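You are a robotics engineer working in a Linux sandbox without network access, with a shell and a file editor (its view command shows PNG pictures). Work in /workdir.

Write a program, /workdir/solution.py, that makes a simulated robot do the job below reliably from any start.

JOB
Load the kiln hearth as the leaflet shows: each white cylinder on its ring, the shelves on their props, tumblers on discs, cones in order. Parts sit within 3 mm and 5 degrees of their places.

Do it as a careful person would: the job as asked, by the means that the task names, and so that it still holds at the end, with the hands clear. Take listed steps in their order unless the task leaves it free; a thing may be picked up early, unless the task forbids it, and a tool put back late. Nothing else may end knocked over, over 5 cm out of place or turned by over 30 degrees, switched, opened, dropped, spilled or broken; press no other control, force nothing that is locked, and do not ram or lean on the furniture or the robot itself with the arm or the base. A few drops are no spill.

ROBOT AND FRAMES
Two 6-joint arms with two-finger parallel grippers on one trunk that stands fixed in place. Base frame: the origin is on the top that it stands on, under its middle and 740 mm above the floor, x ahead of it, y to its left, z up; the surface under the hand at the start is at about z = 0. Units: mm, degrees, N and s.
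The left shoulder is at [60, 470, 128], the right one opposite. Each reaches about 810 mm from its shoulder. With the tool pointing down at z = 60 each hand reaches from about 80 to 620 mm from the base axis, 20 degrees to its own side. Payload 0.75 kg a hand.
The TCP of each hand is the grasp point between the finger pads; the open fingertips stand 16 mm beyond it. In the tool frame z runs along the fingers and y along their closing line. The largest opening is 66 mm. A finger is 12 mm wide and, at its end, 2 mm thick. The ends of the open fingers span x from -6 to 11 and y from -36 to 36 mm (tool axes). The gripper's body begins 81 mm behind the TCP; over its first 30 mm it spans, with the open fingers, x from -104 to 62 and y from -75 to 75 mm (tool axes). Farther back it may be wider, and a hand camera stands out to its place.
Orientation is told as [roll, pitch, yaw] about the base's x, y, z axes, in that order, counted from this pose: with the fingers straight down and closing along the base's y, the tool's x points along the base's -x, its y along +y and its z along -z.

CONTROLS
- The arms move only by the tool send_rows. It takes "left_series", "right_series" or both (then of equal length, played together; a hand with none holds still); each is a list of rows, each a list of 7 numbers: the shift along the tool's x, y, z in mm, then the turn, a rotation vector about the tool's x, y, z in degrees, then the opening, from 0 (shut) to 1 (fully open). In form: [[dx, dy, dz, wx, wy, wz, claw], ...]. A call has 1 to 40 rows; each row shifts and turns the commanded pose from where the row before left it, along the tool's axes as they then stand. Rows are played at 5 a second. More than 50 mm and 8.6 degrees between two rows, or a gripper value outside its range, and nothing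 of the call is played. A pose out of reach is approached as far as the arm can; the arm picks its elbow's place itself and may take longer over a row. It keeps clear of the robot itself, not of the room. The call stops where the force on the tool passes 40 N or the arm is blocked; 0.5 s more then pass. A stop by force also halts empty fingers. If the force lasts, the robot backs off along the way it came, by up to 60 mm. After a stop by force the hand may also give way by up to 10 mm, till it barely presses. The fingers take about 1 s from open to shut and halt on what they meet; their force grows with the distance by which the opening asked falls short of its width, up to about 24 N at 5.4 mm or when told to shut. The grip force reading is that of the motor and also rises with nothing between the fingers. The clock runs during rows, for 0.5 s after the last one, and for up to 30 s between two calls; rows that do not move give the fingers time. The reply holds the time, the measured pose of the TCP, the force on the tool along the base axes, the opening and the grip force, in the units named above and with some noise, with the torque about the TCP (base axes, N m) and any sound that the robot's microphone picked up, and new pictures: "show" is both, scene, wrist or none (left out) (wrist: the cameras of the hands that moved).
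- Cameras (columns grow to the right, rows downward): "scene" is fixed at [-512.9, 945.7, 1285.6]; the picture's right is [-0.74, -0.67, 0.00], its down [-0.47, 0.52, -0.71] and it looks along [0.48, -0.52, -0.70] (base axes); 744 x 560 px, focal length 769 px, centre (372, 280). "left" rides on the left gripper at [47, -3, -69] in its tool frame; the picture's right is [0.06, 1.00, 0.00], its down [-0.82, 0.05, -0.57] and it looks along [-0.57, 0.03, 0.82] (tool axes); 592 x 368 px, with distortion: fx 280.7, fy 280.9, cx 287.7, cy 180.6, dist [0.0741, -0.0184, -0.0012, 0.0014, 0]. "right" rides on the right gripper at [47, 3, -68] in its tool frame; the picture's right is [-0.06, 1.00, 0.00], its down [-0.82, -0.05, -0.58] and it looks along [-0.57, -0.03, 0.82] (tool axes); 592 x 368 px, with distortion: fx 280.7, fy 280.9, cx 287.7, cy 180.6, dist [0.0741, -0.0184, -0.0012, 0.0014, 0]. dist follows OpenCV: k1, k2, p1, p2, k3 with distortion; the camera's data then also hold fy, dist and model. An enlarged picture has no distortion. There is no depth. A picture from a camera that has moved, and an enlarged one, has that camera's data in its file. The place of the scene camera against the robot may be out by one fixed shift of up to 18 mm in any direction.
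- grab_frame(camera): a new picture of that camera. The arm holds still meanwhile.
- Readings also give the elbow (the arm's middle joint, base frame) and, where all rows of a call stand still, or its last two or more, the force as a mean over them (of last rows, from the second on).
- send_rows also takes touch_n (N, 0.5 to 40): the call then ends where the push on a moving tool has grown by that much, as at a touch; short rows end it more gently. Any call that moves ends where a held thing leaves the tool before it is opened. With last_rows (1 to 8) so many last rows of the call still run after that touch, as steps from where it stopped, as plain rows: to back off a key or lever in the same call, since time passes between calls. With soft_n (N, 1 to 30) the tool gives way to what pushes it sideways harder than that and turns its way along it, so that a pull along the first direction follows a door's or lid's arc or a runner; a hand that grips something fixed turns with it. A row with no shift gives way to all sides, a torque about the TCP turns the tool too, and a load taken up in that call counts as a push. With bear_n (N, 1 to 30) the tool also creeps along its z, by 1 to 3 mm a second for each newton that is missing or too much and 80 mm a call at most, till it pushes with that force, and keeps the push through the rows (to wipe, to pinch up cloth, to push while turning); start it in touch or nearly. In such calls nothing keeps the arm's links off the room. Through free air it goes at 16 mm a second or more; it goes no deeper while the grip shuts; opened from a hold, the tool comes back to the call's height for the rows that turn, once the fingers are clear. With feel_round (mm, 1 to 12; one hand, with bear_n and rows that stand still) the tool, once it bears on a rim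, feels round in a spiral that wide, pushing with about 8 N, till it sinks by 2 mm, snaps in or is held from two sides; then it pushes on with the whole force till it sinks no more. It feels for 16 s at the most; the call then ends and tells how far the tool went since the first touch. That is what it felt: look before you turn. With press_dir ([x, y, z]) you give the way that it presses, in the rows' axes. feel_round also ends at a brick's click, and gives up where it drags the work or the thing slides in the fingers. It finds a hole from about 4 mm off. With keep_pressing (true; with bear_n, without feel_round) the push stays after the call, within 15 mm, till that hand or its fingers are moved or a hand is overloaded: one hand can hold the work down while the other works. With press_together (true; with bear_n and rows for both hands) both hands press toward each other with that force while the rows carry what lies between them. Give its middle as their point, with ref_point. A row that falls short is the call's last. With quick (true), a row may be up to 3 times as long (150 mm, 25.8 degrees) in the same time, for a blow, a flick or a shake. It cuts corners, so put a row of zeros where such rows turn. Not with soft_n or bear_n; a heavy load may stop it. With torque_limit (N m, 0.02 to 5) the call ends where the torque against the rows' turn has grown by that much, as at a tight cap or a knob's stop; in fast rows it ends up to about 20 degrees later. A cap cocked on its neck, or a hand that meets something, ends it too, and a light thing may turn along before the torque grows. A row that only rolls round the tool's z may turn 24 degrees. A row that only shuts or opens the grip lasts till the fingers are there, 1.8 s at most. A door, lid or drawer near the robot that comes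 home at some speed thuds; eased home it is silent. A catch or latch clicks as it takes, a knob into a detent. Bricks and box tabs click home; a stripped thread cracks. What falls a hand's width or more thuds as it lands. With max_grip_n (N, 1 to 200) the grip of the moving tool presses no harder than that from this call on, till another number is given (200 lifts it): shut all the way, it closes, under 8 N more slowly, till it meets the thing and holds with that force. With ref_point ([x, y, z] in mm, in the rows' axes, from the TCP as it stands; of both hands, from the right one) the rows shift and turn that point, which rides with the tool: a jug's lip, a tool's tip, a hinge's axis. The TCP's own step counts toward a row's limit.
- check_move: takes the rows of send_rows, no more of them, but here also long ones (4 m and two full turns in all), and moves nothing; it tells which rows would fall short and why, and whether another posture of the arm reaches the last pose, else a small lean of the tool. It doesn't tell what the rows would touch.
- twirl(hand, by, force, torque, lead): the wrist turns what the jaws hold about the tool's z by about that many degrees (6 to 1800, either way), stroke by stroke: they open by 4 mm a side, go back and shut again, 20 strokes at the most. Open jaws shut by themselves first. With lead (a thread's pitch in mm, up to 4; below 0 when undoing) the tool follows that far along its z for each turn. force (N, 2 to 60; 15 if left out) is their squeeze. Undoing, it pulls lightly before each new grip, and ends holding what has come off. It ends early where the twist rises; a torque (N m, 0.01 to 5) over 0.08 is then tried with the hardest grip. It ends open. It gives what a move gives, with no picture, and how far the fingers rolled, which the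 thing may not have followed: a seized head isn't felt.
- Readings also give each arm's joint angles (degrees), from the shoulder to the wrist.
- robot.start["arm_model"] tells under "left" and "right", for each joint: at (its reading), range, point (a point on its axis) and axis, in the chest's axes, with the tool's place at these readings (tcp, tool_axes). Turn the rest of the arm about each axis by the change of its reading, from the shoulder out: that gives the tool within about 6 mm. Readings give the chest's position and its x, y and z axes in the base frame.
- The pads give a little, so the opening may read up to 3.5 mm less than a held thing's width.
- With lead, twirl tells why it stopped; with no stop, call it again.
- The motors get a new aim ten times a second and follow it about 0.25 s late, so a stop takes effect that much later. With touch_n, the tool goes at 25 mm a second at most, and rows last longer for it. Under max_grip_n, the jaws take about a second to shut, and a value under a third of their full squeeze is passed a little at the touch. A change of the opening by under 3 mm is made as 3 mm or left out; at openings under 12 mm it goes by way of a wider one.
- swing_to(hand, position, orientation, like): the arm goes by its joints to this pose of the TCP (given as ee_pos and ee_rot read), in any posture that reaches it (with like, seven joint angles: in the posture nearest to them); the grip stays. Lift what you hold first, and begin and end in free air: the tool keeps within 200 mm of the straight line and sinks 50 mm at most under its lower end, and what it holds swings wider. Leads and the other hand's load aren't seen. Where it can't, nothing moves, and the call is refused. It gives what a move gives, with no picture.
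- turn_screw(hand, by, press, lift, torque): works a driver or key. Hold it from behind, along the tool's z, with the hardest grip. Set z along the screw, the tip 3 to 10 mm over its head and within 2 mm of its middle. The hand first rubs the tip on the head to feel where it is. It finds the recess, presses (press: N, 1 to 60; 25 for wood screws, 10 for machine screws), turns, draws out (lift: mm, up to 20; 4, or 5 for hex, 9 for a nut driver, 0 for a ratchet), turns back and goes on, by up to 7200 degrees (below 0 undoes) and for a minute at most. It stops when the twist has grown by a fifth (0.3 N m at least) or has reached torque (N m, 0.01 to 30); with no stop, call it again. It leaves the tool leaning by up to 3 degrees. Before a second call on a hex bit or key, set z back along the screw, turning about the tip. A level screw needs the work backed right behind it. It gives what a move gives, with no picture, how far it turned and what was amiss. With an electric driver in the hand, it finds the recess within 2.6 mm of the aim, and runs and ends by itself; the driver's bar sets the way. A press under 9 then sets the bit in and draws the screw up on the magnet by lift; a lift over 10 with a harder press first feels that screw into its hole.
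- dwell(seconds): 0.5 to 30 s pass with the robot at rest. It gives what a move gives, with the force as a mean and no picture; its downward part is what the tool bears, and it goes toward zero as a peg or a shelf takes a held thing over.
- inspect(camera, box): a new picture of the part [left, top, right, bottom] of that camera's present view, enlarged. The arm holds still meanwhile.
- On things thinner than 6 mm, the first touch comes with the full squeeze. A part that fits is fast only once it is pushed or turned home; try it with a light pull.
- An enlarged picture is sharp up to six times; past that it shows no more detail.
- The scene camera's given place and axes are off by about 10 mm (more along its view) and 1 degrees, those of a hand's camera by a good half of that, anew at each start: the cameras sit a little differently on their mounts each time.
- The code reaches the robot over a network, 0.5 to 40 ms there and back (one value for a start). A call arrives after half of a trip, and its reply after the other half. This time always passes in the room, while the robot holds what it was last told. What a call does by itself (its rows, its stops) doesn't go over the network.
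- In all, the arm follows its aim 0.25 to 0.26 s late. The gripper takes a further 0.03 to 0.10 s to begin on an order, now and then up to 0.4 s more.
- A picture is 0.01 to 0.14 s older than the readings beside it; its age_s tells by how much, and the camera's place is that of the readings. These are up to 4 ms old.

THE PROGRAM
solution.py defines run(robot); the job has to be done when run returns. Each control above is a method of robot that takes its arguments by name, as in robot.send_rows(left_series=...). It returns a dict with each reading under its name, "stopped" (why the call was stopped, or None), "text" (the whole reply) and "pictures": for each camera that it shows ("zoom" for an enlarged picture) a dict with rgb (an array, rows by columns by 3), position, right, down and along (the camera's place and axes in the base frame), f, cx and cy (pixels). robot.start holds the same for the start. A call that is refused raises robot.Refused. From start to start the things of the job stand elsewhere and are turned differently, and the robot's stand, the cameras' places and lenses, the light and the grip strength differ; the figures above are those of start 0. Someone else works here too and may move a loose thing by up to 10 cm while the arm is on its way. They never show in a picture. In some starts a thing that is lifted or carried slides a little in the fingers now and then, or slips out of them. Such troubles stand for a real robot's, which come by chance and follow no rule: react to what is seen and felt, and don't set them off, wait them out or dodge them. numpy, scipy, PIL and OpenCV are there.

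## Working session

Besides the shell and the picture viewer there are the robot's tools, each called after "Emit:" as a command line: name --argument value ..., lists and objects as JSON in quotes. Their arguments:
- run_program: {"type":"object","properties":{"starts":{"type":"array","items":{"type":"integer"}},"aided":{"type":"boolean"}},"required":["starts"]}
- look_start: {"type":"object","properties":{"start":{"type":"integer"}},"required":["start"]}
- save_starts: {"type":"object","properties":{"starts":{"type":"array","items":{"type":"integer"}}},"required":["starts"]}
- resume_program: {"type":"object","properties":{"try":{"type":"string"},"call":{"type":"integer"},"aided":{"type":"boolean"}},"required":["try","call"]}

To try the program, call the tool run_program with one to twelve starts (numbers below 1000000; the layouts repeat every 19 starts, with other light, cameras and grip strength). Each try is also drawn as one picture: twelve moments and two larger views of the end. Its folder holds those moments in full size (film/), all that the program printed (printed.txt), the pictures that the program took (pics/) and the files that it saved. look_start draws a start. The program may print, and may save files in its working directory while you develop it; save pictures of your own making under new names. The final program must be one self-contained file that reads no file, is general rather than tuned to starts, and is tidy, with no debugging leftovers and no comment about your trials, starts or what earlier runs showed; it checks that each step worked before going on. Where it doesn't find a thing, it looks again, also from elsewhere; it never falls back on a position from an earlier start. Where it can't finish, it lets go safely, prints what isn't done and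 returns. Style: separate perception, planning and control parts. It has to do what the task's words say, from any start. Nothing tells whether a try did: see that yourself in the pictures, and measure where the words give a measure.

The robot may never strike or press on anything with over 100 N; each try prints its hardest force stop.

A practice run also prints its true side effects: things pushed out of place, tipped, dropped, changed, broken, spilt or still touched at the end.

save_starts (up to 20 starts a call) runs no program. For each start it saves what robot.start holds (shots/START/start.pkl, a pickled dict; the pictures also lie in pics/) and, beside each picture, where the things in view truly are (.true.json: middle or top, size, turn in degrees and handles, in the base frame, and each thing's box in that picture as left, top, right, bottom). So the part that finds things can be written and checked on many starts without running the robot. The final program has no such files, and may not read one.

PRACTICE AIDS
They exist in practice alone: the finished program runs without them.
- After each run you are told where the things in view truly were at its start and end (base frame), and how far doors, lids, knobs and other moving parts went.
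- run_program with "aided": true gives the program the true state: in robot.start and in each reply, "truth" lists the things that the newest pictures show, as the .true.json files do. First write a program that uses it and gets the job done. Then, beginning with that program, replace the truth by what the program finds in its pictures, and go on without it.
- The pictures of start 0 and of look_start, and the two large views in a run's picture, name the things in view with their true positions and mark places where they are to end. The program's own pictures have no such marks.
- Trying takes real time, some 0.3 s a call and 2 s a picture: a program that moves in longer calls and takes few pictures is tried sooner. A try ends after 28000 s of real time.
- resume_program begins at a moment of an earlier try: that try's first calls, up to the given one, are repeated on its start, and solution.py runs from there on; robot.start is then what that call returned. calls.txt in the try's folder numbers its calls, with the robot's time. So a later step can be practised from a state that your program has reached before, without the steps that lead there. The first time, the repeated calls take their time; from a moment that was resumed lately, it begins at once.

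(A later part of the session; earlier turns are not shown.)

```bash
cd /workdir; cat src/e1_routes.py src/e2_grasps.py
```

```text
# ======================================================================================================
# Planning: clearances, routes and viewpoints
# ======================================================================================================

def clearance(shape, poses, obstacles, limit=40.0):
    """For each pose of the shape, its least distance to the obstacles, up to the limit."""
    least = np.full(len(poses), float(limit))
    for solid in shape.solids:
        centres = transform_each(poses, solid.centre[None])[:, 0]
        for body in obstacles:
            frame = inverse(body.pose)
            for other in body.shape.solids:
                near = other.distance(transform(frame, centres)) - solid.radius < least
                if near.any():
                    points = transform_each(frame @ poses[near], solid.surface)
                    least[near] = np.minimum(least[near], other.distance(points).min(1))
    return least


def arm_clearance(model, joints, opening, obstacles, load=None, limit=40.0):
    """For rows of joint angles, the least distance to the obstacles of the arm and of its load (a body in its tool)."""
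    frames = model.frames(joints)
    moving = arm_bodies(frames, opening)
    if load is not None:
        moving.append(Body(load.shape, frames[:, 6] @ load.pose))
    upper_arm, rest = moving[0], moving[1:]
    gaps = [clearance(upper_arm.shape, upper_arm.pose, [body for body in obstacles if body not in STAND], limit)]
    gaps += [clearance(body.shape, body.pose, obstacles, limit) for body in rest]
    gaps += [clearance(body.shape, body.pose, GUARDS, limit) + 10 for body in rest[3:]]
    return np.min(gaps, axis=0).clip(max=limit)


def paced(side, path, stride):
    """A path of joint angles cut into rows of about the stride (mm), shorter ones at its start and end."""
    fine = np.vstack([np.linspace(a, b, int(np.abs(b - a).max() / 2) + 2) for a, b in zip(path, path[1:])])
    tools = link_frames(side, fine)[:, 6]
    shift = np.linalg.norm(np.diff(tools[:, :3, 3], axis=0), axis=1)
    swing = np.linalg.norm(np.diff(tools[:, :3, :3], axis=0), axis=(1, 2)) * np.degrees(0.5 ** 0.5)
    done = np.concatenate([[0], np.cumsum(np.maximum(shift, 5.5 * swing) + 1e-6)])
    count = int(done[-1] / stride + min(2.0, done[-1] / 6)) + 1
    strides = np.minimum(np.minimum(np.arange(1, count + 1) / 2.5, np.arange(count, 0, -1) / 3), 1)
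    marks = np.cumsum(strides) / strides.sum() * done[-1]
    return np.column_stack([np.interp(marks, done, column) for column in fine.T])


def raised(joints, angle):
    """The posture with the arm swung up at its shoulder and the tool pointing much as before."""
    change = angle * np.array([0, -1, 0, 0, np.cos(np.radians(joints[3])), 0])
    return np.clip(joints + change, np.minimum(USABLE_JOINTS[0], joints), np.maximum(USABLE_JOINTS[1], joints))


def upright(joints):
    """The posture with the elbow over the shoulder and the hand held high, free to swing round."""
    return np.array([joints[0], -10, 75, 0, 110, joints[5]])


def plan_route(model, start, goal, opening, obstacles, load=None, margin=28.0):
    """Joint angles that lead to the goal, as low as keeps the margin; None if there is no such route."""
    angles = sorted(itertools.product((0, 7, 15, 26, 40), repeat=2), key=lambda pair: sum(pair) + max(pair))
    routes = [np.array([start, raised(start, up), raised(goal, down), goal]) for up, down in angles]
    routes += [np.array([start, raised(start, up), upright(start), upright(goal), raised(goal, down), goal])
               for up, down in angles[:9]]
    for wanted in (margin, 0.5 * margin):
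        for corners in routes:
            path = np.vstack([start, paced(model.side, corners, 22.0)])
            gaps = arm_clearance(model, path, opening, obstacles, load, wanted + 1)
            gone = np.concatenate([[0], np.cumsum(np.linalg.norm(np.diff(model.tool(path)[:, :3, 3], axis=0), axis=1))])
            needed = np.minimum(np.minimum(gaps[0] + 0.08 * gone, gaps[-1] + 0.08 * (gone[-1] - gone)) - 2, wanted)
            if np.all(gaps >= needed):
                return corners[1:]
    return None


def travel(start, goals):
    """How long the way from one posture to others is, in degrees of the large joints."""
    return np.linalg.norm((goals - start) * [1, 1, 0.8, 0.5, 0.5, 0.35], axis=-1)


def viewpoints(model, target, distances, slants):
    """The postures in which the hand's camera is aimed at the target; slants count from the vertical."""
    cameras = []
    for slant, bearing, spin in itertools.product(slants, range(0, 360, 30), range(0, 360, 30)):
        rotation = turn(Z * bearing) @ turn(Y * (180 + slant)) @ turn(Z * spin)
        cameras += [make_pose(rotation, target - distance * rotation[:, 2]) for distance in distances]
    joints = model.joints(np.array(cameras) @ inverse(model.mount))
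    return joints[(joint_room(joints) > 6) & (np.abs(joints[:, 3]) < 80)]


def watching_postures(model, start, thing, other_eye, obstacles):
    """Postures, the best first, from which a hand's camera sees a part freely and crosswise to another eye."""
    postures = viewpoints(model, thing.position, (270, 350), (40, 55, 70))
    eyes, which = np.unique(model.camera(postures)[:, :3, 3].round(-1), axis=0, return_inverse=True)
    points = transform(thing.pose, thing.shape.samples[::3, :3]) + thing.shape.bounds[1] / 3 * Z
    unseen = np.array([np.any([body.hides(points, eye, 2.0) for body in obstacles], axis=0).mean() for eye in eyes])
    along_other = unit(eyes - thing.position) @ unit(other_eye - thing.position)
    costs = (4 * unseen + along_other ** 2)[which.ravel()] + travel(start, postures) / 300
    postures = postures[np.argsort(costs)[:min(60, (unseen[which] < 0.6).sum())]]
    return postures[arm_clearance(model, postures, WIDEST, obstacles, limit=55) >= 55]


def hidden(model, posture, points, eye):
    """Which of the points an arm in a posture hides from an eye."""
    return np.any([body.hides(points, eye, 5.0) for body in arm_bodies(model.frames(posture), WIDEST)], axis=0)


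def parking_postures(model, obstacles, eye, watched):
    """The postures in which an arm can rest safely; first those that hide the least of some sets of points."""
    shares = np.array([sum(hidden(model, posture, points, eye).mean() for points in watched) for posture in PARKS])
    risks = np.maximum(40 - arm_clearance(model, PARKS, WIDEST, obstacles), 0)
    order = np.argsort(400 * shares + 3 * risks + 1.5 * np.arange(len(PARKS)))
    return PARKS[order[risks[order] < risks.min() + 15]]


def calibration_postures(model, target, start, obstacles, count, random):
    """Postures that together tell the most about the arm's errors, in an order that keeps the way short."""
    joints = viewpoints(model, target, (270, 340, 430, 540), (8, 25, 40, 55))
    joints = joints[random.permutation(len(joints))[:500]]
    joints = joints[arm_clearance(model, joints, WIDEST, obstacles) >= 40]
    cameras = model.camera(joints)
    weights = 300 / np.linalg.norm(cameras[:, :3, 3] - target, axis=1)[:, None, None] / np.repeat([0.3, 0.12], 3)
    effects = []
    for errors in model.errors + 0.01 * np.diag(ArmModel.SPREAD):
        change = ArmModel(model.side, model.given_mount, errors).camera(joints) @ np.linalg.inv(cameras)
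        shifts = transform_each(change, target[None])[:, 0] - target
        effects.append(100 * np.hstack([shifts, turn_vector(change[:, :3, :3])]))
    effects = np.stack(effects, 1) * weights
    gains, known, chosen = effects @ np.swapaxes(effects, 1, 2), np.eye(len(ArmModel.SPREAD)), []
    for _ in range(min(count, len(joints))):
        best = np.linalg.slogdet(known + gains)[1].argmax()
        known, gains[best] = known + gains[best], 0
        chosen.append(joints[best])
    ordered = [start]
    while chosen:
        ordered.append(chosen.pop(travel(ordered[-1], np.array(chosen)).argmin()))
    return ordered[1:]


# ======================================================================================================
# Planning: grasps, and the room that they need
# ======================================================================================================

class Relief:
    """A map of heights that tells quickly how much room there is for a hand coming from above."""

    CELL, ORIGIN, SIZE = 1.5, np.array([-150.0, -960.0]), np.array([700, 1280])
    MARGINS = np.array([0, 1.5, 3, 6, 12])
    UPWARD = 0.4   # a gap above a surface counts as 1 / UPWARD times as wide as one beside it

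    def __init__(self, bodies):
        self.heights = np.zeros(self.SIZE, np.float32)
        for body in [*bodies, *GUARDS]:
            for solid in body.shape.solids:
                self.draw(solid, body.pose)
        kernels = [cv2.getStructuringElement(cv2.MORPH_ELLIPSE, (2 * round(margin / self.CELL) + 1,) * 2)
                   for margin in self.MARGINS]
        self.layers = np.array([cv2.dilate(self.heights, kernel).ravel() + np.float32(self.UPWARD * margin)
                                for kernel, margin in zip(kernels, self.MARGINS)])
        self.spikes = np.vstack([np.zeros((0, 3)), *(transform(body.pose, SPIKES[body.shape])
                                                     for body in bodies if body.shape in SPIKES)])

    def cells(self, points):
        return np.clip(((points[..., :2] - self.ORIGIN) / self.CELL + 0.5).astype(np.int32), 0, self.SIZE - 1)

    def draw(self, solid, pose):
        cells = self.cells(transform(pose, solid.corners))
        (x0, y0), (x1, y1) = cells.min(0), cells.max(0) + 1
        xs, ys = (np.arange(a, b, dtype=np.float32) * self.CELL + origin
                  for a, b, origin in zip((x0, y0), (x1, y1), self.ORIGIN))
        top, bottom = np.full((2, len(xs), len(ys)), [[[2000]], [[-2000]]], np.float32)
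        for nx, ny, nz, offset in solid.planes @ inverse(pose):
            level = -(nx * xs[:, None] + ny * ys + offset - 0.3 * np.hypot(nx, ny)) / (nz if abs(nz) > 1e-4 else 1e-4)
            top, bottom = (np.minimum(top, level), bottom) if nz > -1e-4 else (top, np.maximum(bottom, level))
        patch = self.heights[x0:x1, y0:y1]
        patch[...] = np.maximum(patch, np.where(top >= bottom, top, 0))

    def height(self, points):
        return self.heights[tuple(np.moveaxis(self.cells(points), -1, 0))]

    def room(self, poses, points):
        """For each pose, the margin that the points (one set, or one for each pose) keep from the relief."""
        rooms = np.zeros(len(poses))
        for first in range(0, len(poses), 400):
            rows = slice(first, first + 400)
            placed = transform_each(poses[rows], points if points.ndim == 2 else points[rows])
            cells = self.cells(placed) @ [self.SIZE[1], 1]
            gaps = np.array([(placed[..., 2] - layer[cells]).min(1) for layer in self.layers])
            shares = np.clip(gaps[:-1] / np.maximum(gaps[:-1] - gaps[1:], 1e-6), 0, 1)
            rooms[rows] = np.diff(self.MARGINS) @ shares
        return rooms

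    def hand_room(self, tools, opening):
        """The margin of the open hand. Thin parts could slip between its points, so theirs are tested against it."""
        rooms = self.room(tools, hand_points([opening])[0])
        offsets = self.spikes - tools[:, None, :3, 3]
        tool, spike = np.nonzero((dot(offsets, offsets) < 200 ** 2) & (rooms[:, None] > 0))
        points = np.einsum("kji,kj->ki", tools[tool, :3, :3], offsets[tool, spike])
        beside = np.column_stack([points[:, 0], np.abs(points[:, 1]) - opening / 2, points[:, 2]])
        for shape, growths, own in ((FINGER, FINGER_GROWTHS, beside), (PALM, PALM_GROWTHS, points)):
            for solid, growth in zip(shape.solids, growths):
                np.minimum.at(rooms, tool, solid.distance(own) - growth)
        return rooms

    def free_spots(self, table, radius, near, count):
        """Level spots on the table or on its boards, well spread: roomy ones that are not far from some points."""
        steps = cv2.morphologyEx(self.heights, cv2.MORPH_GRADIENT, np.ones((3, 3), np.uint8)) > 1.0
        level, low = (cv2.distanceTransform((~mask).astype(np.uint8), cv2.DIST_L2, 5) * self.CELL
                      for mask in (steps, self.heights > SLAT_TOP + 1))
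        spots = level_grid((340, 0), 260, 640, 10.0)
        cells = tuple(self.cells(spots).T)
        spots[:, 2] = self.heights[cells]
        rooms = np.where((level[cells] > radius + 6) & (low[cells] > radius + 14), np.minimum(low[cells], 90), 0)
        rooms[table.distance(spots * [1, 1, 0] - 15 * Z) > -14] = 0
        rooms[np.min([np.linalg.norm(spots - shoulder(side), axis=1) for side in SIDES.values()], axis=0) > 600] = 0
        rooms /= 1 + np.linalg.norm(spots[:, None] - near, axis=2).mean(1) / 500
        return spots[[column for _, column in best_ratings(rooms[None], spots, count, 60)]]


def spread_points(shape, spacings, growths):
    """Points on a shape's solids, each solid with its own spacing and grown by its own margin."""
    points = []
    for solid, spacing, growth in zip(shape.solids, spacings, growths):
        _, first = np.unique(np.floor(solid.surface / spacing), axis=0, return_index=True)
        own = np.vstack([solid.corners, solid.surface[first]])
        points.append(own + growth * unit(own - solid.centre))
    return np.vstack(points)


FINGER_GROWTHS, PALM_GROWTHS = (0, 1, 3), (7, 5, 7, 7)
FINGER_POINTS = spread_points(FINGER, (5, 10, 20), FINGER_GROWTHS)
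PALM_POINTS = spread_points(PALM, (20, 16, 20, 40), PALM_GROWTHS)
SPIKES = {kind.shape: spread_points(kind.shape, (14, 14, 14), (0, 0, 0)) for kind in (TILE, *CONES)}
LINK_POINTS = {index: spread_points(LINKS[index], (60, 60), (12, 12)) for index in (2, 3, 4)}
FINGER_GAP = 5.0       # between each finger and the part on the way down to it
HOVER = 55.0           # how far above a grasp or a place the hand stops to look
STEEPEST = 58.0        # the tool's largest angle from pointing down
TIGHTEST = 1.0         # the least room between the hand and other things
RELAY_COST = 5.0
SKEWS = (0, 7, -7, 14, -14)
FIRM, GENTLE = 200.0, 4.5   # limits of the grip force in N, for lifting a part and for sliding it


def hand_points(openings):
    fingers = FINGER_POINTS + np.asarray(openings)[:, None, None] / 2 * Y
    palms = np.broadcast_to(PALM_POINTS, (len(fingers), *PALM_POINTS.shape))
    return np.concatenate([fingers, fingers * [1, -1, 1], palms], axis=1)


@dataclass
class Grasps:
    """Poses of the tool in a part's frame, with the width held, the spot touched, a cost and a force for each."""
    tools: np.ndarray
    widths: np.ndarray
    contacts: np.ndarray
    costs: np.ndarray
    forces: np.ndarray

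    def __getitem__(self, index):
        return Grasps(*(column[index] for column in vars(self).values()))

    @property
    def openings(self):
        return np.minimum(self.widths + 2 * FINGER_GAP, WIDEST)

    def skewed(self, angle):
        """The same grasps with the tool leaning along its closing line; the part rights itself between the pads."""
        lifts = np.maximum(self.openings / 2 * np.sin(np.radians(abs(angle))) - 2.5, 0)
        lifted = shifted(self.tools, -lifts[:, None] * self.tools[:, :3, 2])
        return replace(self, tools=lifted @ motion(np.array([0, 0, 0, angle, 0, 0]), PADS))


def grasp_fan(contact, closing, width, cost=0.0, depth=7.0, floor=None, step=10):
    """Grasps that close along one line, coming from all round it; the fingertips stay above a floor, if given."""
    for angle in range(0, 360, step):
        approach = turn(closing * angle) @ -Z
        rotation = np.column_stack([cross(closing, approach), closing, approach])
        tool = make_pose(rotation, contact - rotation @ [1.5, 0, FINGERTIP - depth])
        if floor is not None and approach[2] < 0:
            tool[2, 3] += max(0.0, floor - transform(tool, FINGER.solids[0].corners)[:, 2].min())
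        if floor is None or approach[2] < -0.5:
            yield tool, width, contact, cost, FIRM


def cone_fans():
    """Across a face and the opposite edge.

    A lying cone's faces slope too much to lift it by; a gentle grip on them can only slide it. It is lifted from end
    to end or, where it overhangs a step, by the two edges of the face that it lies on.
    """
    def radius(z):
        return np.interp(z, (-30, 30), CONE_RADII)

    def from_lying(z, closing, width, floor, force):
        return [(inverse(lying) @ tool, width, z * Z, 6.0, force)
                for tool, *_ in grasp_fan(transform(lying, z * Z) * [1, 1, 0], closing, width, depth=0.0, floor=floor)]

    lying, fans = YELLOW.resting(YELLOW.rests[1], 0, 0, 0, 0), []
    for side in (1, -1):
        fans += [grasp_fan(np.array([radius(z) / 4, 0, z]), side * X, 1.5 * radius(z), cost)
                 for z, cost in ((6, 0), (16, 1), (-2, 2.5))]
        fans += [grasp_fan(np.array([-radius(z) / 2, 0, z]), side * Y, 3 ** 0.5 * radius(z), cost, depth=4.5)
                 for z, cost in ((9, 5), (15, 6), (2, 6.5))]
        fans += [from_lying(0, side * X, 60.0, 1.3, FIRM),
                 from_lying(-8, side * Y, 3 ** 0.5 * radius(-8) - 2, 1.8, GENTLE)]
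    return fans


def grasps_of(kind):
    width, length, height = np.ptp(kind.shape.corners, axis=0)
    if kind is DISC:
        fans = [grasp_fan(-1.5 * Z, Y, width, depth=3.0, floor=-2.4)]
    elif kind is SHELF:
        fans = [grasp_fan(y * Y, X, width, cost + abs(y) / 6, depth, floor, 5)
                for depth, floor, cost in ((8.0, -9.0, 0.0), (3.0, -3.4, 3.0)) for y in (0, 12, -12)]
    elif kind is PLAQUE:
        fans = [grasp_fan(y * Y, side * X, width, abs(y) / 12, depth=5.0) for y in (0, 15, -15) for side in (1, -1)]
        fans += [grasp_fan(Z, side * X, width, 0.2, depth=3.0, floor=-4.0) for side in (1, -1)]
    elif kind is PROP:
        fans = [grasp_fan(z * Z, axis, size, cost + extra) for z, cost in ((24, 0.0), (30, 0.8), (12, 0.5), (0, 1.0))
                for axis, size, extra in ((Y, length, 0.0), (X, width, 0.5))]
    elif kind is TILE:
        fans = [grasp_fan(z * Z, axis, size, cost + extra) for z, cost in ((5, 0.0), (11, 0.7), (-9, 1.5))
                for axis, size, extra in ((X, 7.0, 0.0), (Y, length, 2.0))]
    elif kind in CONES:
        fans = cone_fans()
    else:
        fans = [grasp_fan(z * Z, Y, width, cost)
                for z, cost in ((height / 2 - 13, 0.0), (height / 2 - 7, 0.8), (0, 0.8), (13 - height / 2, 1.5))]
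    grasps = Grasps(*(np.array(column, float) for column in zip(*itertools.chain(*fans))))
    backs = hand_points(grasps.widths)[:, hand_points([0])[0, :, 2] < -45]
    return grasps[Body(kind.shape, np.eye(4)).distance(transform_each(grasps.tools, backs)).min(1) > 3]


GRASPS = {kind: grasps_of(kind) for kind in KINDS}


def leeway(joints):
    """The joints' room; that of a nearly straight elbow counts for less, as it yields little reach."""
    return np.fmin(joint_room(joints), 0.4 * (joints[:, 2] - USABLE_JOINTS[0, 2]))


def station_costs(model, kind, poses, grasps, relief, start=None):
    """The cost of each grasp (columns) on the part at each pose (rows), and its best tool pose among the symmetries."""
    turned = poses[:, None] @ kind.symmetries
    approaches = turned[..., 2, :3] @ grasps.tools[:, :3, 2].T
    slopes = np.degrees(np.arcsin(np.clip(np.abs(turned[..., 2, :3] @ grasps.tools[:, :3, 1].T), 0, 1)))
    station, symmetry, grasp = np.nonzero((approaches < -np.cos(np.radians(STEEPEST))) & (slopes < 32))
    tools = turned[station, symmetry] @ grasps.tools[grasp]
    joints = model.rough_joints(tools)
    reach = np.minimum(leeway(joints), leeway(model.rough_joints(shifted(tools, HOVER * Z))))
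    station, symmetry, grasp, tools, joints, reach = (
        column[reach > 1.5] for column in (station, symmetry, grasp, tools, joints, reach))
    levers = np.einsum("kij,kj->ki", turned[station, symmetry, :3, :3], grasps.contacts[grasp] - kind.mass_centre)
    costs = ((angle_between(tools[:, :3, 2], -Z) / 32) ** 2 + (slopes[station, symmetry, grasp] / 12) ** 2
             + (angle_between(tools[:, :3, :3] @ model.mount[:3, 2], -Z) / 62) ** 4 + (7 / reach) ** 2
             + dot(levers[:, :2], levers[:, :2]) / 16 ** 2 + (np.minimum(levers[:, 2], 0) / 10) ** 2)
    if start is not None:
        costs += travel(start, joints) / 250
    rooms = np.zeros(len(costs))
    for opening in np.unique(grasps.openings[grasp]):
        same = grasps.openings[grasp] == opening
        rooms[same] = relief.hand_room(tools[same], opening)
    roomy = rooms > TIGHTEST
    frames = model.frames(joints[roomy])
    for index, points in LINK_POINTS.items():
        rooms[roomy] = np.minimum(rooms[roomy], relief.room(frames[:, index], points))
    costs += np.where(rooms > TIGHTEST, (5.5 / np.maximum(rooms, TIGHTEST)) ** 2, np.inf)
    least = np.full((len(poses), len(grasps.costs)), np.inf)
    best = np.zeros((*least.shape, 4, 4))
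    order = np.argsort(-costs)
    least[station[order], grasp[order]], best[station[order], grasp[order]] = costs[order], tools[order]
    return least, best
```

```bash
cd /workdir; cat src/e3_transfers.py src/f1_arm.py src/g1_cell.py
```

```text
# ======================================================================================================
# Planning: the transfers that take a part to its place
# ======================================================================================================

@dataclass
class Transfer:
    """One hand takes a part with one grasp and sets it down at a goal; the cost includes what must follow."""
    thing: Part
    arm: object
    grasp: Grasps
    tool: np.ndarray
    skew: float
    goal: np.ndarray
    final: bool
    cost: float


def way_out(tool):
    """The direction nearest to up in which open fingers slide off a part."""
    return unit(Z - tool[:3, 1] * tool[2, 1])


def lookout(model, tool, opening, obstacles):
    """A pose back from a grasp, from which the hand's camera sees the part and the way down to it is free."""
    hover = shifted(tool, HOVER * way_out(tool))
    for distance, share in itertools.product((110, 80, 140, 55), (0, 0.35, 0.7, 1)):
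        pose = shifted(tool, distance * unit((1 - share) * way_out(tool) - share * tool[:3, 2]))
        _, row, depth = transform(inverse(pose @ model.mount), transform(tool, 20 * Z))
        joints = model.joints(straight_line(pose, hover, 15.0))
        if abs(row) < 0.5 * depth and joint_room(joints).min() > 1:
            gaps = arm_clearance(model, joints, opening, obstacles, limit=16)
            if gaps.min() >= gaps[-1] - 1:
                return pose
    return hover


def relay_poses(kind, relief, table, near, downs):
    """Poses in which a part can be set down on free spots."""
    poses = []
    for down in downs:
        rest = kind.resting(down, 0, 0, 0, 0)
        radius = np.linalg.norm(transform(rest, kind.shape.corners)[:, :2], axis=1).max()
        poses += [kind.resting(down, *spot, yaw) for spot in relief.free_spots(table, radius, near, 16 // len(downs))
                  for yaw in kind.yaws(down, 30)]
    return np.array(poses).reshape(-1, 4, 4)


def overhanging_poses(kind, relief, world):
    """Poses in which a cone lies on a board with its thin half over the edge."""
    lying = kind.resting(kind.rests[1], 0, 0, BOARD_TOP, 0)
    outwards = turn(Z * -np.degrees(np.arctan2(lying[1, 2], lying[0, 2])))
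    poses, corners = [], at_height(rectangle(*BOARD_SIZE), 0)
    for board, (start, end) in itertools.product(world.boards, zip(corners, np.roll(corners, -1, 0))):
        axes = np.column_stack([cross(unit(end - start), Z), unit(end - start), Z])
        poses += [board.pose @ make_pose(axes @ outwards, spot) @ lying for spot in along(start, end, 28.0)]
    poses = np.array(poses)
    return poses[(relief.room(shifted(poses, 5 * Z), kind.shape.solids[0].surface) > 11)
                 & (world.table.distance(poses[:, :3, 3] * [1, 1, 0] - 15 * Z) < -14)]


def pick_costs(arm, thing, relief):
    """For each grasp on a part: its cost, the tool's pose and its skew, which is tried if nothing else is easy."""
    grasps, options = GRASPS[thing.kind], []
    for skew in SKEWS:
        costs, tools = station_costs(arm.model, thing.kind, thing.pose[None], grasps.skewed(skew), relief, arm.joints)
        options.append((costs[0] + 0.9 * abs(skew), tools[0], np.full(len(grasps.costs), skew)))
        if options[0][0].min() < 15 or thing.kind in (DISC, SHELF):
            break
    columns = [np.array(column) for column in zip(*options)]
    return [column[columns[0].argmin(0), np.arange(len(grasps.costs))] for column in columns]


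def plan_placing(arm, thing, width, goals, relief):
    """The best of the goals for a part as it lies in the fingers, turned as suits the hand.

    Also returns from how high the part has to be let go, if the fingertips would touch down before it.
    """
    grip = inverse(thing.pose) @ arm.tool
    grasp = Grasps(grip[None], np.array([width]), transform(grip, PADS)[None], np.zeros(1), np.array([FIRM]))
    for drop in (0.0, 1.5, 3.0, 4.5):
        costs, tools = station_costs(arm.model, thing.kind, shifted(goals, drop * Z), grasp, relief, arm.joints)
        if costs.min(initial=np.inf) < np.inf:
            return shifted(tools[costs.argmin(), 0] @ inverse(grip), -drop * Z), drop
    raise Trouble(f"the {thing.kind.name} can't be set down as it is held")


class Planner:
    """Chooses the next transfer, and shuns those that have failed."""

    def __init__(self, world, arms):
        self.world, self.arms = world, arms
        self.failures = []   # transfers, each with how much it counts against its grasp

    def penalties(self, kind):
        """For each arm and grasp, a cost that grows ever faster with the failures of grasps like it."""
        grasps = GRASPS[kind]
        counts = np.zeros((len(self.arms), len(grasps.costs)))
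        for failed, weight in self.failures:
            if failed.thing.kind is kind:
                angles = angle_between(grasps.tools[:, :3, 2], failed.grasp.tools[:3, 2])
                alike = np.exp(-(angles / 15) ** 2) * (np.abs(grasps.widths - failed.grasp.widths) < 1)
                counts += weight * np.outer([1.0 if arm is failed.arm else 0.4 for arm in self.arms], alike)
        return 2 * counts + 3 * counts ** 2

    def transfer(self, thing, target, ignored=()):
        """The first transfer of the best way that brings a part to the target; with none, to any free spot.

        A way is one transfer, or leads over one or two free spots where the part is taken anew.
        """
        kind, grasps, relief = thing.kind, GRASPS[thing.kind], Relief(self.world.bodies(thing, *ignored))
        everything = np.tile(grasps.forces == FIRM, (len(self.arms), 1))
        handling = np.where(everything, grasps.costs + self.penalties(kind), np.inf)

        def costs_at(poses, wanted):
            costs = np.full((len(poses), *wanted.shape), np.inf)
            for index, arm in enumerate(self.arms):
                costs[:, index, wanted[index]] = station_costs(arm.model, kind, poses, grasps[wanted[index]], relief)[0]
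            return costs

        def cheapest(totals, goals, final):
            goal, arm, grasp = np.unravel_index(totals.argmin(), totals.shape)
            return Transfer(thing, self.arms[arm], grasps[grasp], tools[arm, grasp], skews[arm, grasp],
                            goals[goal], final, totals.min())

        picks, tools, skews = map(np.array, zip(*(pick_costs(arm, thing, relief) for arm in self.arms)))
        picks, ends = picks + handling, [thing.pose] if target is None else [thing.pose, target]
        places = np.full(picks.shape, np.inf) if target is None else costs_at(target[None], everything)[0]
        best = cheapest((picks + places)[None], [target], True)
        least = picks.min() + (0 if target is None else (places + handling).min() + RELAY_COST)
        for downs in ([-Z], kind.rests[:2]):
            if least == np.inf or best.cost < least + (1.5 if len(downs) == 1 else 15):
                break
            relays = relay_poses(kind, relief, self.world.table, np.array(ends)[:, :3, 3], downs)
            if kind in CONES and len(downs) > 1:
                relays = np.vstack([relays, overhanging_poses(kind, relief, self.world)])
            if len(relays):
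                wanted = (picks < picks.min() + 8) | (places < places.min() + 5) if len(downs) == 1 else everything
                stations = costs_at(relays, wanted)
                onward = np.linalg.norm(relays[:, None, :3, 3] - np.array(ends)[:, :3, 3], axis=2).sum(1) / 500
                if target is not None:
                    last = (stations + places + handling).min((1, 2)) + RELAY_COST
                    arrivals = (stations + last[:, None, None]).min(0)
                    onward += np.minimum(last, (stations + arrivals + handling).min((1, 2)) + RELAY_COST)
                relayed = cheapest(picks + stations + onward[:, None, None], relays, False)
                best = relayed if relayed.cost < best.cost else best
        return best

    def slide(self, thing):
        """The transfer that slides a part along its level to where it is easiest to lift; None if there is none."""
        kind, grasps, relief = thing.kind, GRASPS[thing.kind], Relief(self.world.bodies(thing))
        gentle, points = grasps.forces == GENTLE, thing.shape.solids[0].surface
        shifts = np.arange(15, 95, 15)[:, None, None] * at_height(polygon(1, 16), 0)
        poses = np.array([shifted(thing.pose, shift) for shift in shifts.reshape(-1, 3)])
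        level = relief.height(poses[:, :3, 3]) == relief.height(thing.position)
        free = level & (relief.room(shifted(poses, 3 * Z), points) > 3)
        lifts = np.min([station_costs(arm.model, kind, poses, grasps[~gentle], relief)[0].min(1)
                        for arm in self.arms], axis=0)
        plans = []
        for arm, penalties in zip(self.arms, self.penalties(kind)):
            picks, tools, skews = pick_costs(arm, thing, relief)
            on_way = np.where(free[:, None] & gentle, station_costs(arm.model, kind, poses, grasps, relief)[0], np.inf)
            worst = np.maximum.accumulate(on_way.reshape(len(shifts), -1)).reshape(on_way.shape)
            totals = picks + penalties + worst + (lifts + np.linalg.norm(shifts, axis=2).ravel() / 30)[:, None]
            goal, grasp = np.unravel_index(totals.argmin(), totals.shape)
            plans.append(Transfer(thing, arm, grasps[grasp], tools[grasp], skews[grasp],
                                  poses[goal], False, totals.min()))
        return min((plan for plan in plans if plan.cost < np.inf), key=lambda plan: plan.cost, default=None)

    def with_clearing(self, transfer, target, kept=()):
        """The transfer, or one that takes a neighbour out of its way if that is worth it."""
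        thing = transfer.thing
        spots = np.array([thing.position] if target is None else [thing.position, target[:3, 3]])
        gaps = {other: other.distance(spots).min() - thing.shape.bounds[1]
                for other in self.world.loose if other is not thing and other not in kept}
        near = sorted((other for other in gaps if gaps[other] < 70), key=gaps.get)
        if transfer.cost < 12 or not near or self.transfer(thing, target, near).cost + 9 >= transfer.cost:
            return transfer
        costs = {other: self.transfer(thing, target, [other]).cost for other in near[:4]}
        for other in sorted(costs, key=costs.get):
            clearing = self.transfer(other, None)
            if not kept:
                clearing = self.with_clearing(clearing, None, [thing])
            if clearing.cost < np.inf and (transfer.cost == np.inf or clearing.cost + costs[other] < transfer.cost):
                return clearing
        return transfer

    def topmost(self, thing):
        """The part itself or, if others lie over it, the one of them that has to go first."""
        lifted = [part(thing.kind, shifted(thing.pose, height * Z)) for height in (8, 25, 50)]
        over = [other for other in self.world.parts if other.position[2] > thing.position[2] + 2
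                and other not in self.world.riders(thing) and any(overlap(body, other, 2.5) for body in lifted)]
        return self.topmost(max(over, key=lambda other: other.position[2])) if over else thing

    def options(self, slot):
        """Parts, each with the pose that it has to be taken to (None: out of the way), to get on with a slot."""
        place = part(slot.kind, self.world.target(slot))
        lifted = part(slot.kind, shifted(place.pose, 2 * Z))
        there = [thing for thing in self.world.loose if overlap(lifted, thing, -3.0)]
        if self.topmost(place) not in [place, *there]:
            return [(self.topmost(place), None)]
        strangers = [thing for thing in there if thing.kind is not slot.kind or len(there) > 1]
        things = strangers or there or [thing for thing in self.world.loose if thing.kind is slot.kind]
        return [(top, place.pose if top is thing and not strangers else None)
                for thing in things for top in [self.topmost(thing)]]

    def next_transfer(self, slot):
        """The transfer that brings a slot nearer to being loaded; None if there is none."""
        plans = [(self.transfer(thing, target), target) for thing, target in self.options(slot)]
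        for transfer, target in sorted(plans, key=lambda plan: plan[0].cost + 10 * (plan[1] is None)):
            transfer = self.with_clearing(transfer, target)
            if transfer.cost < np.inf:
                return transfer
        return next(filter(None, (self.slide(transfer.thing) for transfer, _ in plans)), None)


# ======================================================================================================
# Control: one arm
# ======================================================================================================

class Trouble(Exception):
    """A step did not go as planned."""


class Lost(Trouble):
    """A part is not where it should be; it is likely near a spot."""

    def __init__(self, message, near):
        super().__init__(message)
        self.near = near


class Shifted(Trouble):
    """The hearth is not where it should be."""


def read_tool(reply, hand):
    rotation = Rotation.from_euler("xyz", reply[f"{hand}_ee_rot"], degrees=True).as_matrix()
    return make_pose(rotation @ np.diag([-1.0, 1.0, -1.0]), reply[f"{hand}_ee_pos"])


def rows_between(start, end):
    """Shifts and turns, along the tool's axes and within a row's limits, that lead from one pose to another."""
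    twist = twist_between(start, end)
    count = int(max(np.linalg.norm(twist[:3]) / 48, np.linalg.norm(twist[3:]) / 8.3)) + 1
    poses = [blend(start, end, i / count) for i in range(count + 1)]
    steps = [inverse(a) @ b for a, b in zip(poses, poses[1:])]
    return [[*step[:3, 3].tolist(), *turn_vector(step[:3, :3]).tolist()] for step in steps]


class Arm:
    """An arm's readings and motions.

    Each joint sags under its command and stops short of it by its friction. So the command leads by the sag
    and, while the joint is to turn, by the friction's band. Both are learnt from every free motion.
    """

    BAND = np.array([0.1, 0.9, 0.4, 0.07, 0.1, 0.1])
    NEGLIGIBLE = np.array([0.05, 0.08, 0.12, 0.08, 0.08, 0.2])

    def __init__(self, robot, hand):
        self.robot, self.hand, self.side = robot, hand, SIDES[hand]
        self.command = read_tool(robot.start, hand)
        mount = inverse(self.command) @ camera_pose(robot.start["pictures"][hand])
        drawn = CAMERA_PLACE * [1, self.side, 1]
        if np.linalg.norm(mount[:3, 3] - drawn) < 3:   # the difference is only the reading's error
            mount[:3, 3] = drawn
        self.model = ArmModel(self.side, mount)
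        self.sag, self.band = np.array([0, -1.0, -0.35, 0, -0.1, 0]), self.BAND
        self.asked_opening, self.bias = WIDEST, np.zeros(6)
        self.note(robot.start)

    def note_camera(self, picture):
        """The camera's pose is the finer reading; the tool's readings are made to agree with it."""
        tool = camera_pose(picture) @ inverse(self.model.given_mount)
        self.joints, self.bias = solve_joints(self.side, tool), twist_between(read_tool(self.reply, self.hand), tool)

    def note(self, reply):
        tool = read_tool(reply, self.hand)
        self.joints = solve_joints(self.side, motion(self.bias, tool[:3, 3]) @ tool)
        self.opening = reply[f"{self.hand}_finger_gap"]
        self.force = np.array(reply[f"{self.hand}_wrist_force"])
        self.reply = reply

    @property
    def tool(self):
        return self.model.tool(self.joints)

    @property
    def holding(self):
        return self.asked_opening == 0 and self.opening > 1.5

    def bodies(self):
        return arm_bodies(self.model.frames(self.joints), self.opening)

    def send(self, rows, **options):
        """Play rows; after a stop the command is where the tool stands."""
        for first in range(0, len(rows), 40):
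            series = [[*row, self.asked_opening / WIDEST] for row in rows[first:first + 40]]
            try:
                reply = self.robot.send_rows(**{f"{self.hand}_series": series}, show="none", **options)
            except self.robot.Refused as refusal:
                self.anchor()
                raise Trouble(f"the {self.hand} arm refused a motion") from refusal
            self.note(reply)
            if reply["stopped"] or "short" in reply["text"]:
                self.command = read_tool(reply, self.hand)
                log("STOP", reply["text"])  # dev
                raise Trouble(f"the {self.hand} arm stopped: {reply['stopped'] or 'a row fell short'}")

    def play(self, waypoints, free=True):
        """Lead the joints through the waypoints, one for each row, and leave them at rest within their bands."""
        trail = np.vstack([[self.joints] * 3, waypoints])
        ways = np.clip((trail[3:] - trail[:-3]) / self.NEGLIGIBLE, -1, 1) ** 3
        leads = np.vstack([ways, ways[-1], np.zeros(6)]) * self.band + self.sag
        rows = []
        for command in link_frames(self.side, np.vstack([waypoints, [waypoints[-1]] * 2]) + leads)[:, 6]:
            rows += rows_between(self.command, command)
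            self.command = command
        self.send(rows)
        trace(self, trail, ways, free)  # dev
        if free:
            short, far = waypoints[-1] - self.joints, np.abs(trail[-1] - trail[0]).max() > 12
            self.sag = self.sag + (0.9 if far else 0.45) * np.abs(ways[-1]) * short
            self.band = np.clip(self.band + (not far) * 0.15 * ways[-1] * short, 0.5 * self.BAND, 1.6 * self.BAND)

    def follow(self, path, stride=40.0, free=True):
        """Go along a path of joint angles."""
        self.play(paced(self.side, np.vstack([self.joints, path]), stride), free)

    def glide(self, tool, stride=8.0, free=True):
        """Go in a straight line to a pose of the tool."""
        path = self.model.joints(straight_line(self.tool, tool))
        if np.isnan(path).any():
            raise Trouble(f"the {self.hand} arm can't reach that far")
        self.follow(path[1:], stride, free)

    def back_off(self, shift):
        """Go by a shift, or by as much of it as can be reached."""
        path = self.model.joints(straight_line(self.tool, shifted(self.tool, shift)))[1:]
        path = path[np.cumsum(np.isnan(path[:, 0])) == 0]
        if len(path):
            self.follow(path, 10.0, free=False)

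    def settle(self, tool, within=0.6):
        """Bring the tool, which is already near, precisely to a pose; give up rather than push ever harder."""
        made_up = 0.0
        for _ in range(7):
            miss = np.linalg.norm(twist_between(self.tool, tool) * [1, 1, 0.7, 0.8, 0.8, 0.8])
            if miss < within or made_up > 9:
                break
            self.glide(tool, 5.0)
            within, made_up = 1.12 * within, made_up + miss
        log(f"   settled after {_}", twist_between(tool, self.tool))  # dev

    def anchor(self):
        """Give the arm a command that is known exactly, where it stands."""
        position, orientation = (list(self.reply[f"{self.hand}_ee_{name}"]) for name in ("pos", "rot"))
        self.command = read_tool(self.reply, self.hand)
        with contextlib.suppress(self.robot.Refused):
            self.note(self.robot.swing_to(hand=self.hand, position=position, orientation=orientation,
                                          like=list(self.reply[f"{self.hand}_joint angles"])))

    def set_fingers(self, opening, force=FIRM):
        """Open or shut the fingers while the arm holds still."""
        self.asked_opening = float(np.clip(opening, 0, WIDEST))
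        self.send([[0.0] * 6] * 3, max_grip_n=float(force))


# ======================================================================================================
# Control: both arms among the things on the table
# ======================================================================================================

class Cell:
    def __init__(self, robot):
        self.world = World()
        self.arms = [Arm(robot, hand) for hand in SIDES]
        self.cameras = {arm: WristCamera(robot, arm, self.arms) for arm in self.arms}
        self.scene = SceneCamera(robot, self.arms)

    def partner(self, arm):
        return self.arms[arm is self.arms[0]]

    def obstacles(self, arm, *without):
        return [GROUND, *self.world.bodies(*without), *self.partner(arm).bodies()]

    def go(self, arm, goal, held=None):
        """Take an arm, and the part that it holds, round everything known to a posture."""
        load = held and Body(held.shape, inverse(arm.tool) @ held.pose)
        opening = max(arm.opening, arm.asked_opening)
        if np.isnan(goal).any():
            raise Trouble(f"the {arm.hand} arm can't reach that far")
        route = plan_route(arm.model, arm.joints, goal, opening, self.obstacles(arm, held), load)
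        if route is None:
            raise Trouble(f"the {arm.hand} arm has no free way")
        try:
            arm.follow(route, 28.0 if held else 42.0)
        finally:
            if held:
                held.pose = arm.tool @ load.pose

    def park(self, arm, watched=None, rank=0):
        """Fold an arm away, if it can be, so that the scene camera sees the most of the hearth or of some points."""
        middle = WORKTOP[0] if self.world.hearth is None else self.world.hearth.position[:2]
        watched = watched or [level_grid(middle, 130, 170, 25) + height * Z for height in (40, 200)]
        postures = parking_postures(arm.model, self.obstacles(arm), self.scene.pose[:3, 3], watched)
        for posture in np.roll(postures, -rank, axis=0)[:2].repeat(2, axis=0):
            with contextlib.suppress(Trouble):
                return travel(arm.joints, posture) > 8 and self.go(arm, posture)

    def make_way(self, arm):
        if travel(self.partner(arm).joints, PARKS).min() > 8:
            self.park(self.partner(arm))

    def post_watch(self, arm, thing, goal):
        """Bring the idle hand round to watch a held part come down to its goal; returns the camera that can do so."""
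        watcher, landed = self.partner(arm), part(thing.kind, goal)
        joints = arm.model.joints(goal @ inverse(thing.pose) @ arm.tool)
        obstacles = self.obstacles(watcher, thing) + arm_bodies(arm.model.frames(joints), WIDEST)
        eye = arm.model.camera(joints)[:3, 3]
        for posture in watching_postures(watcher.model, watcher.joints, landed, eye, obstacles)[:12:4]:
            with contextlib.suppress(Trouble):
                watcher.asked_opening = WIDEST
                self.go(watcher, posture)
                return self.cameras[watcher]
        self.make_way(arm)
        return self.scene
```

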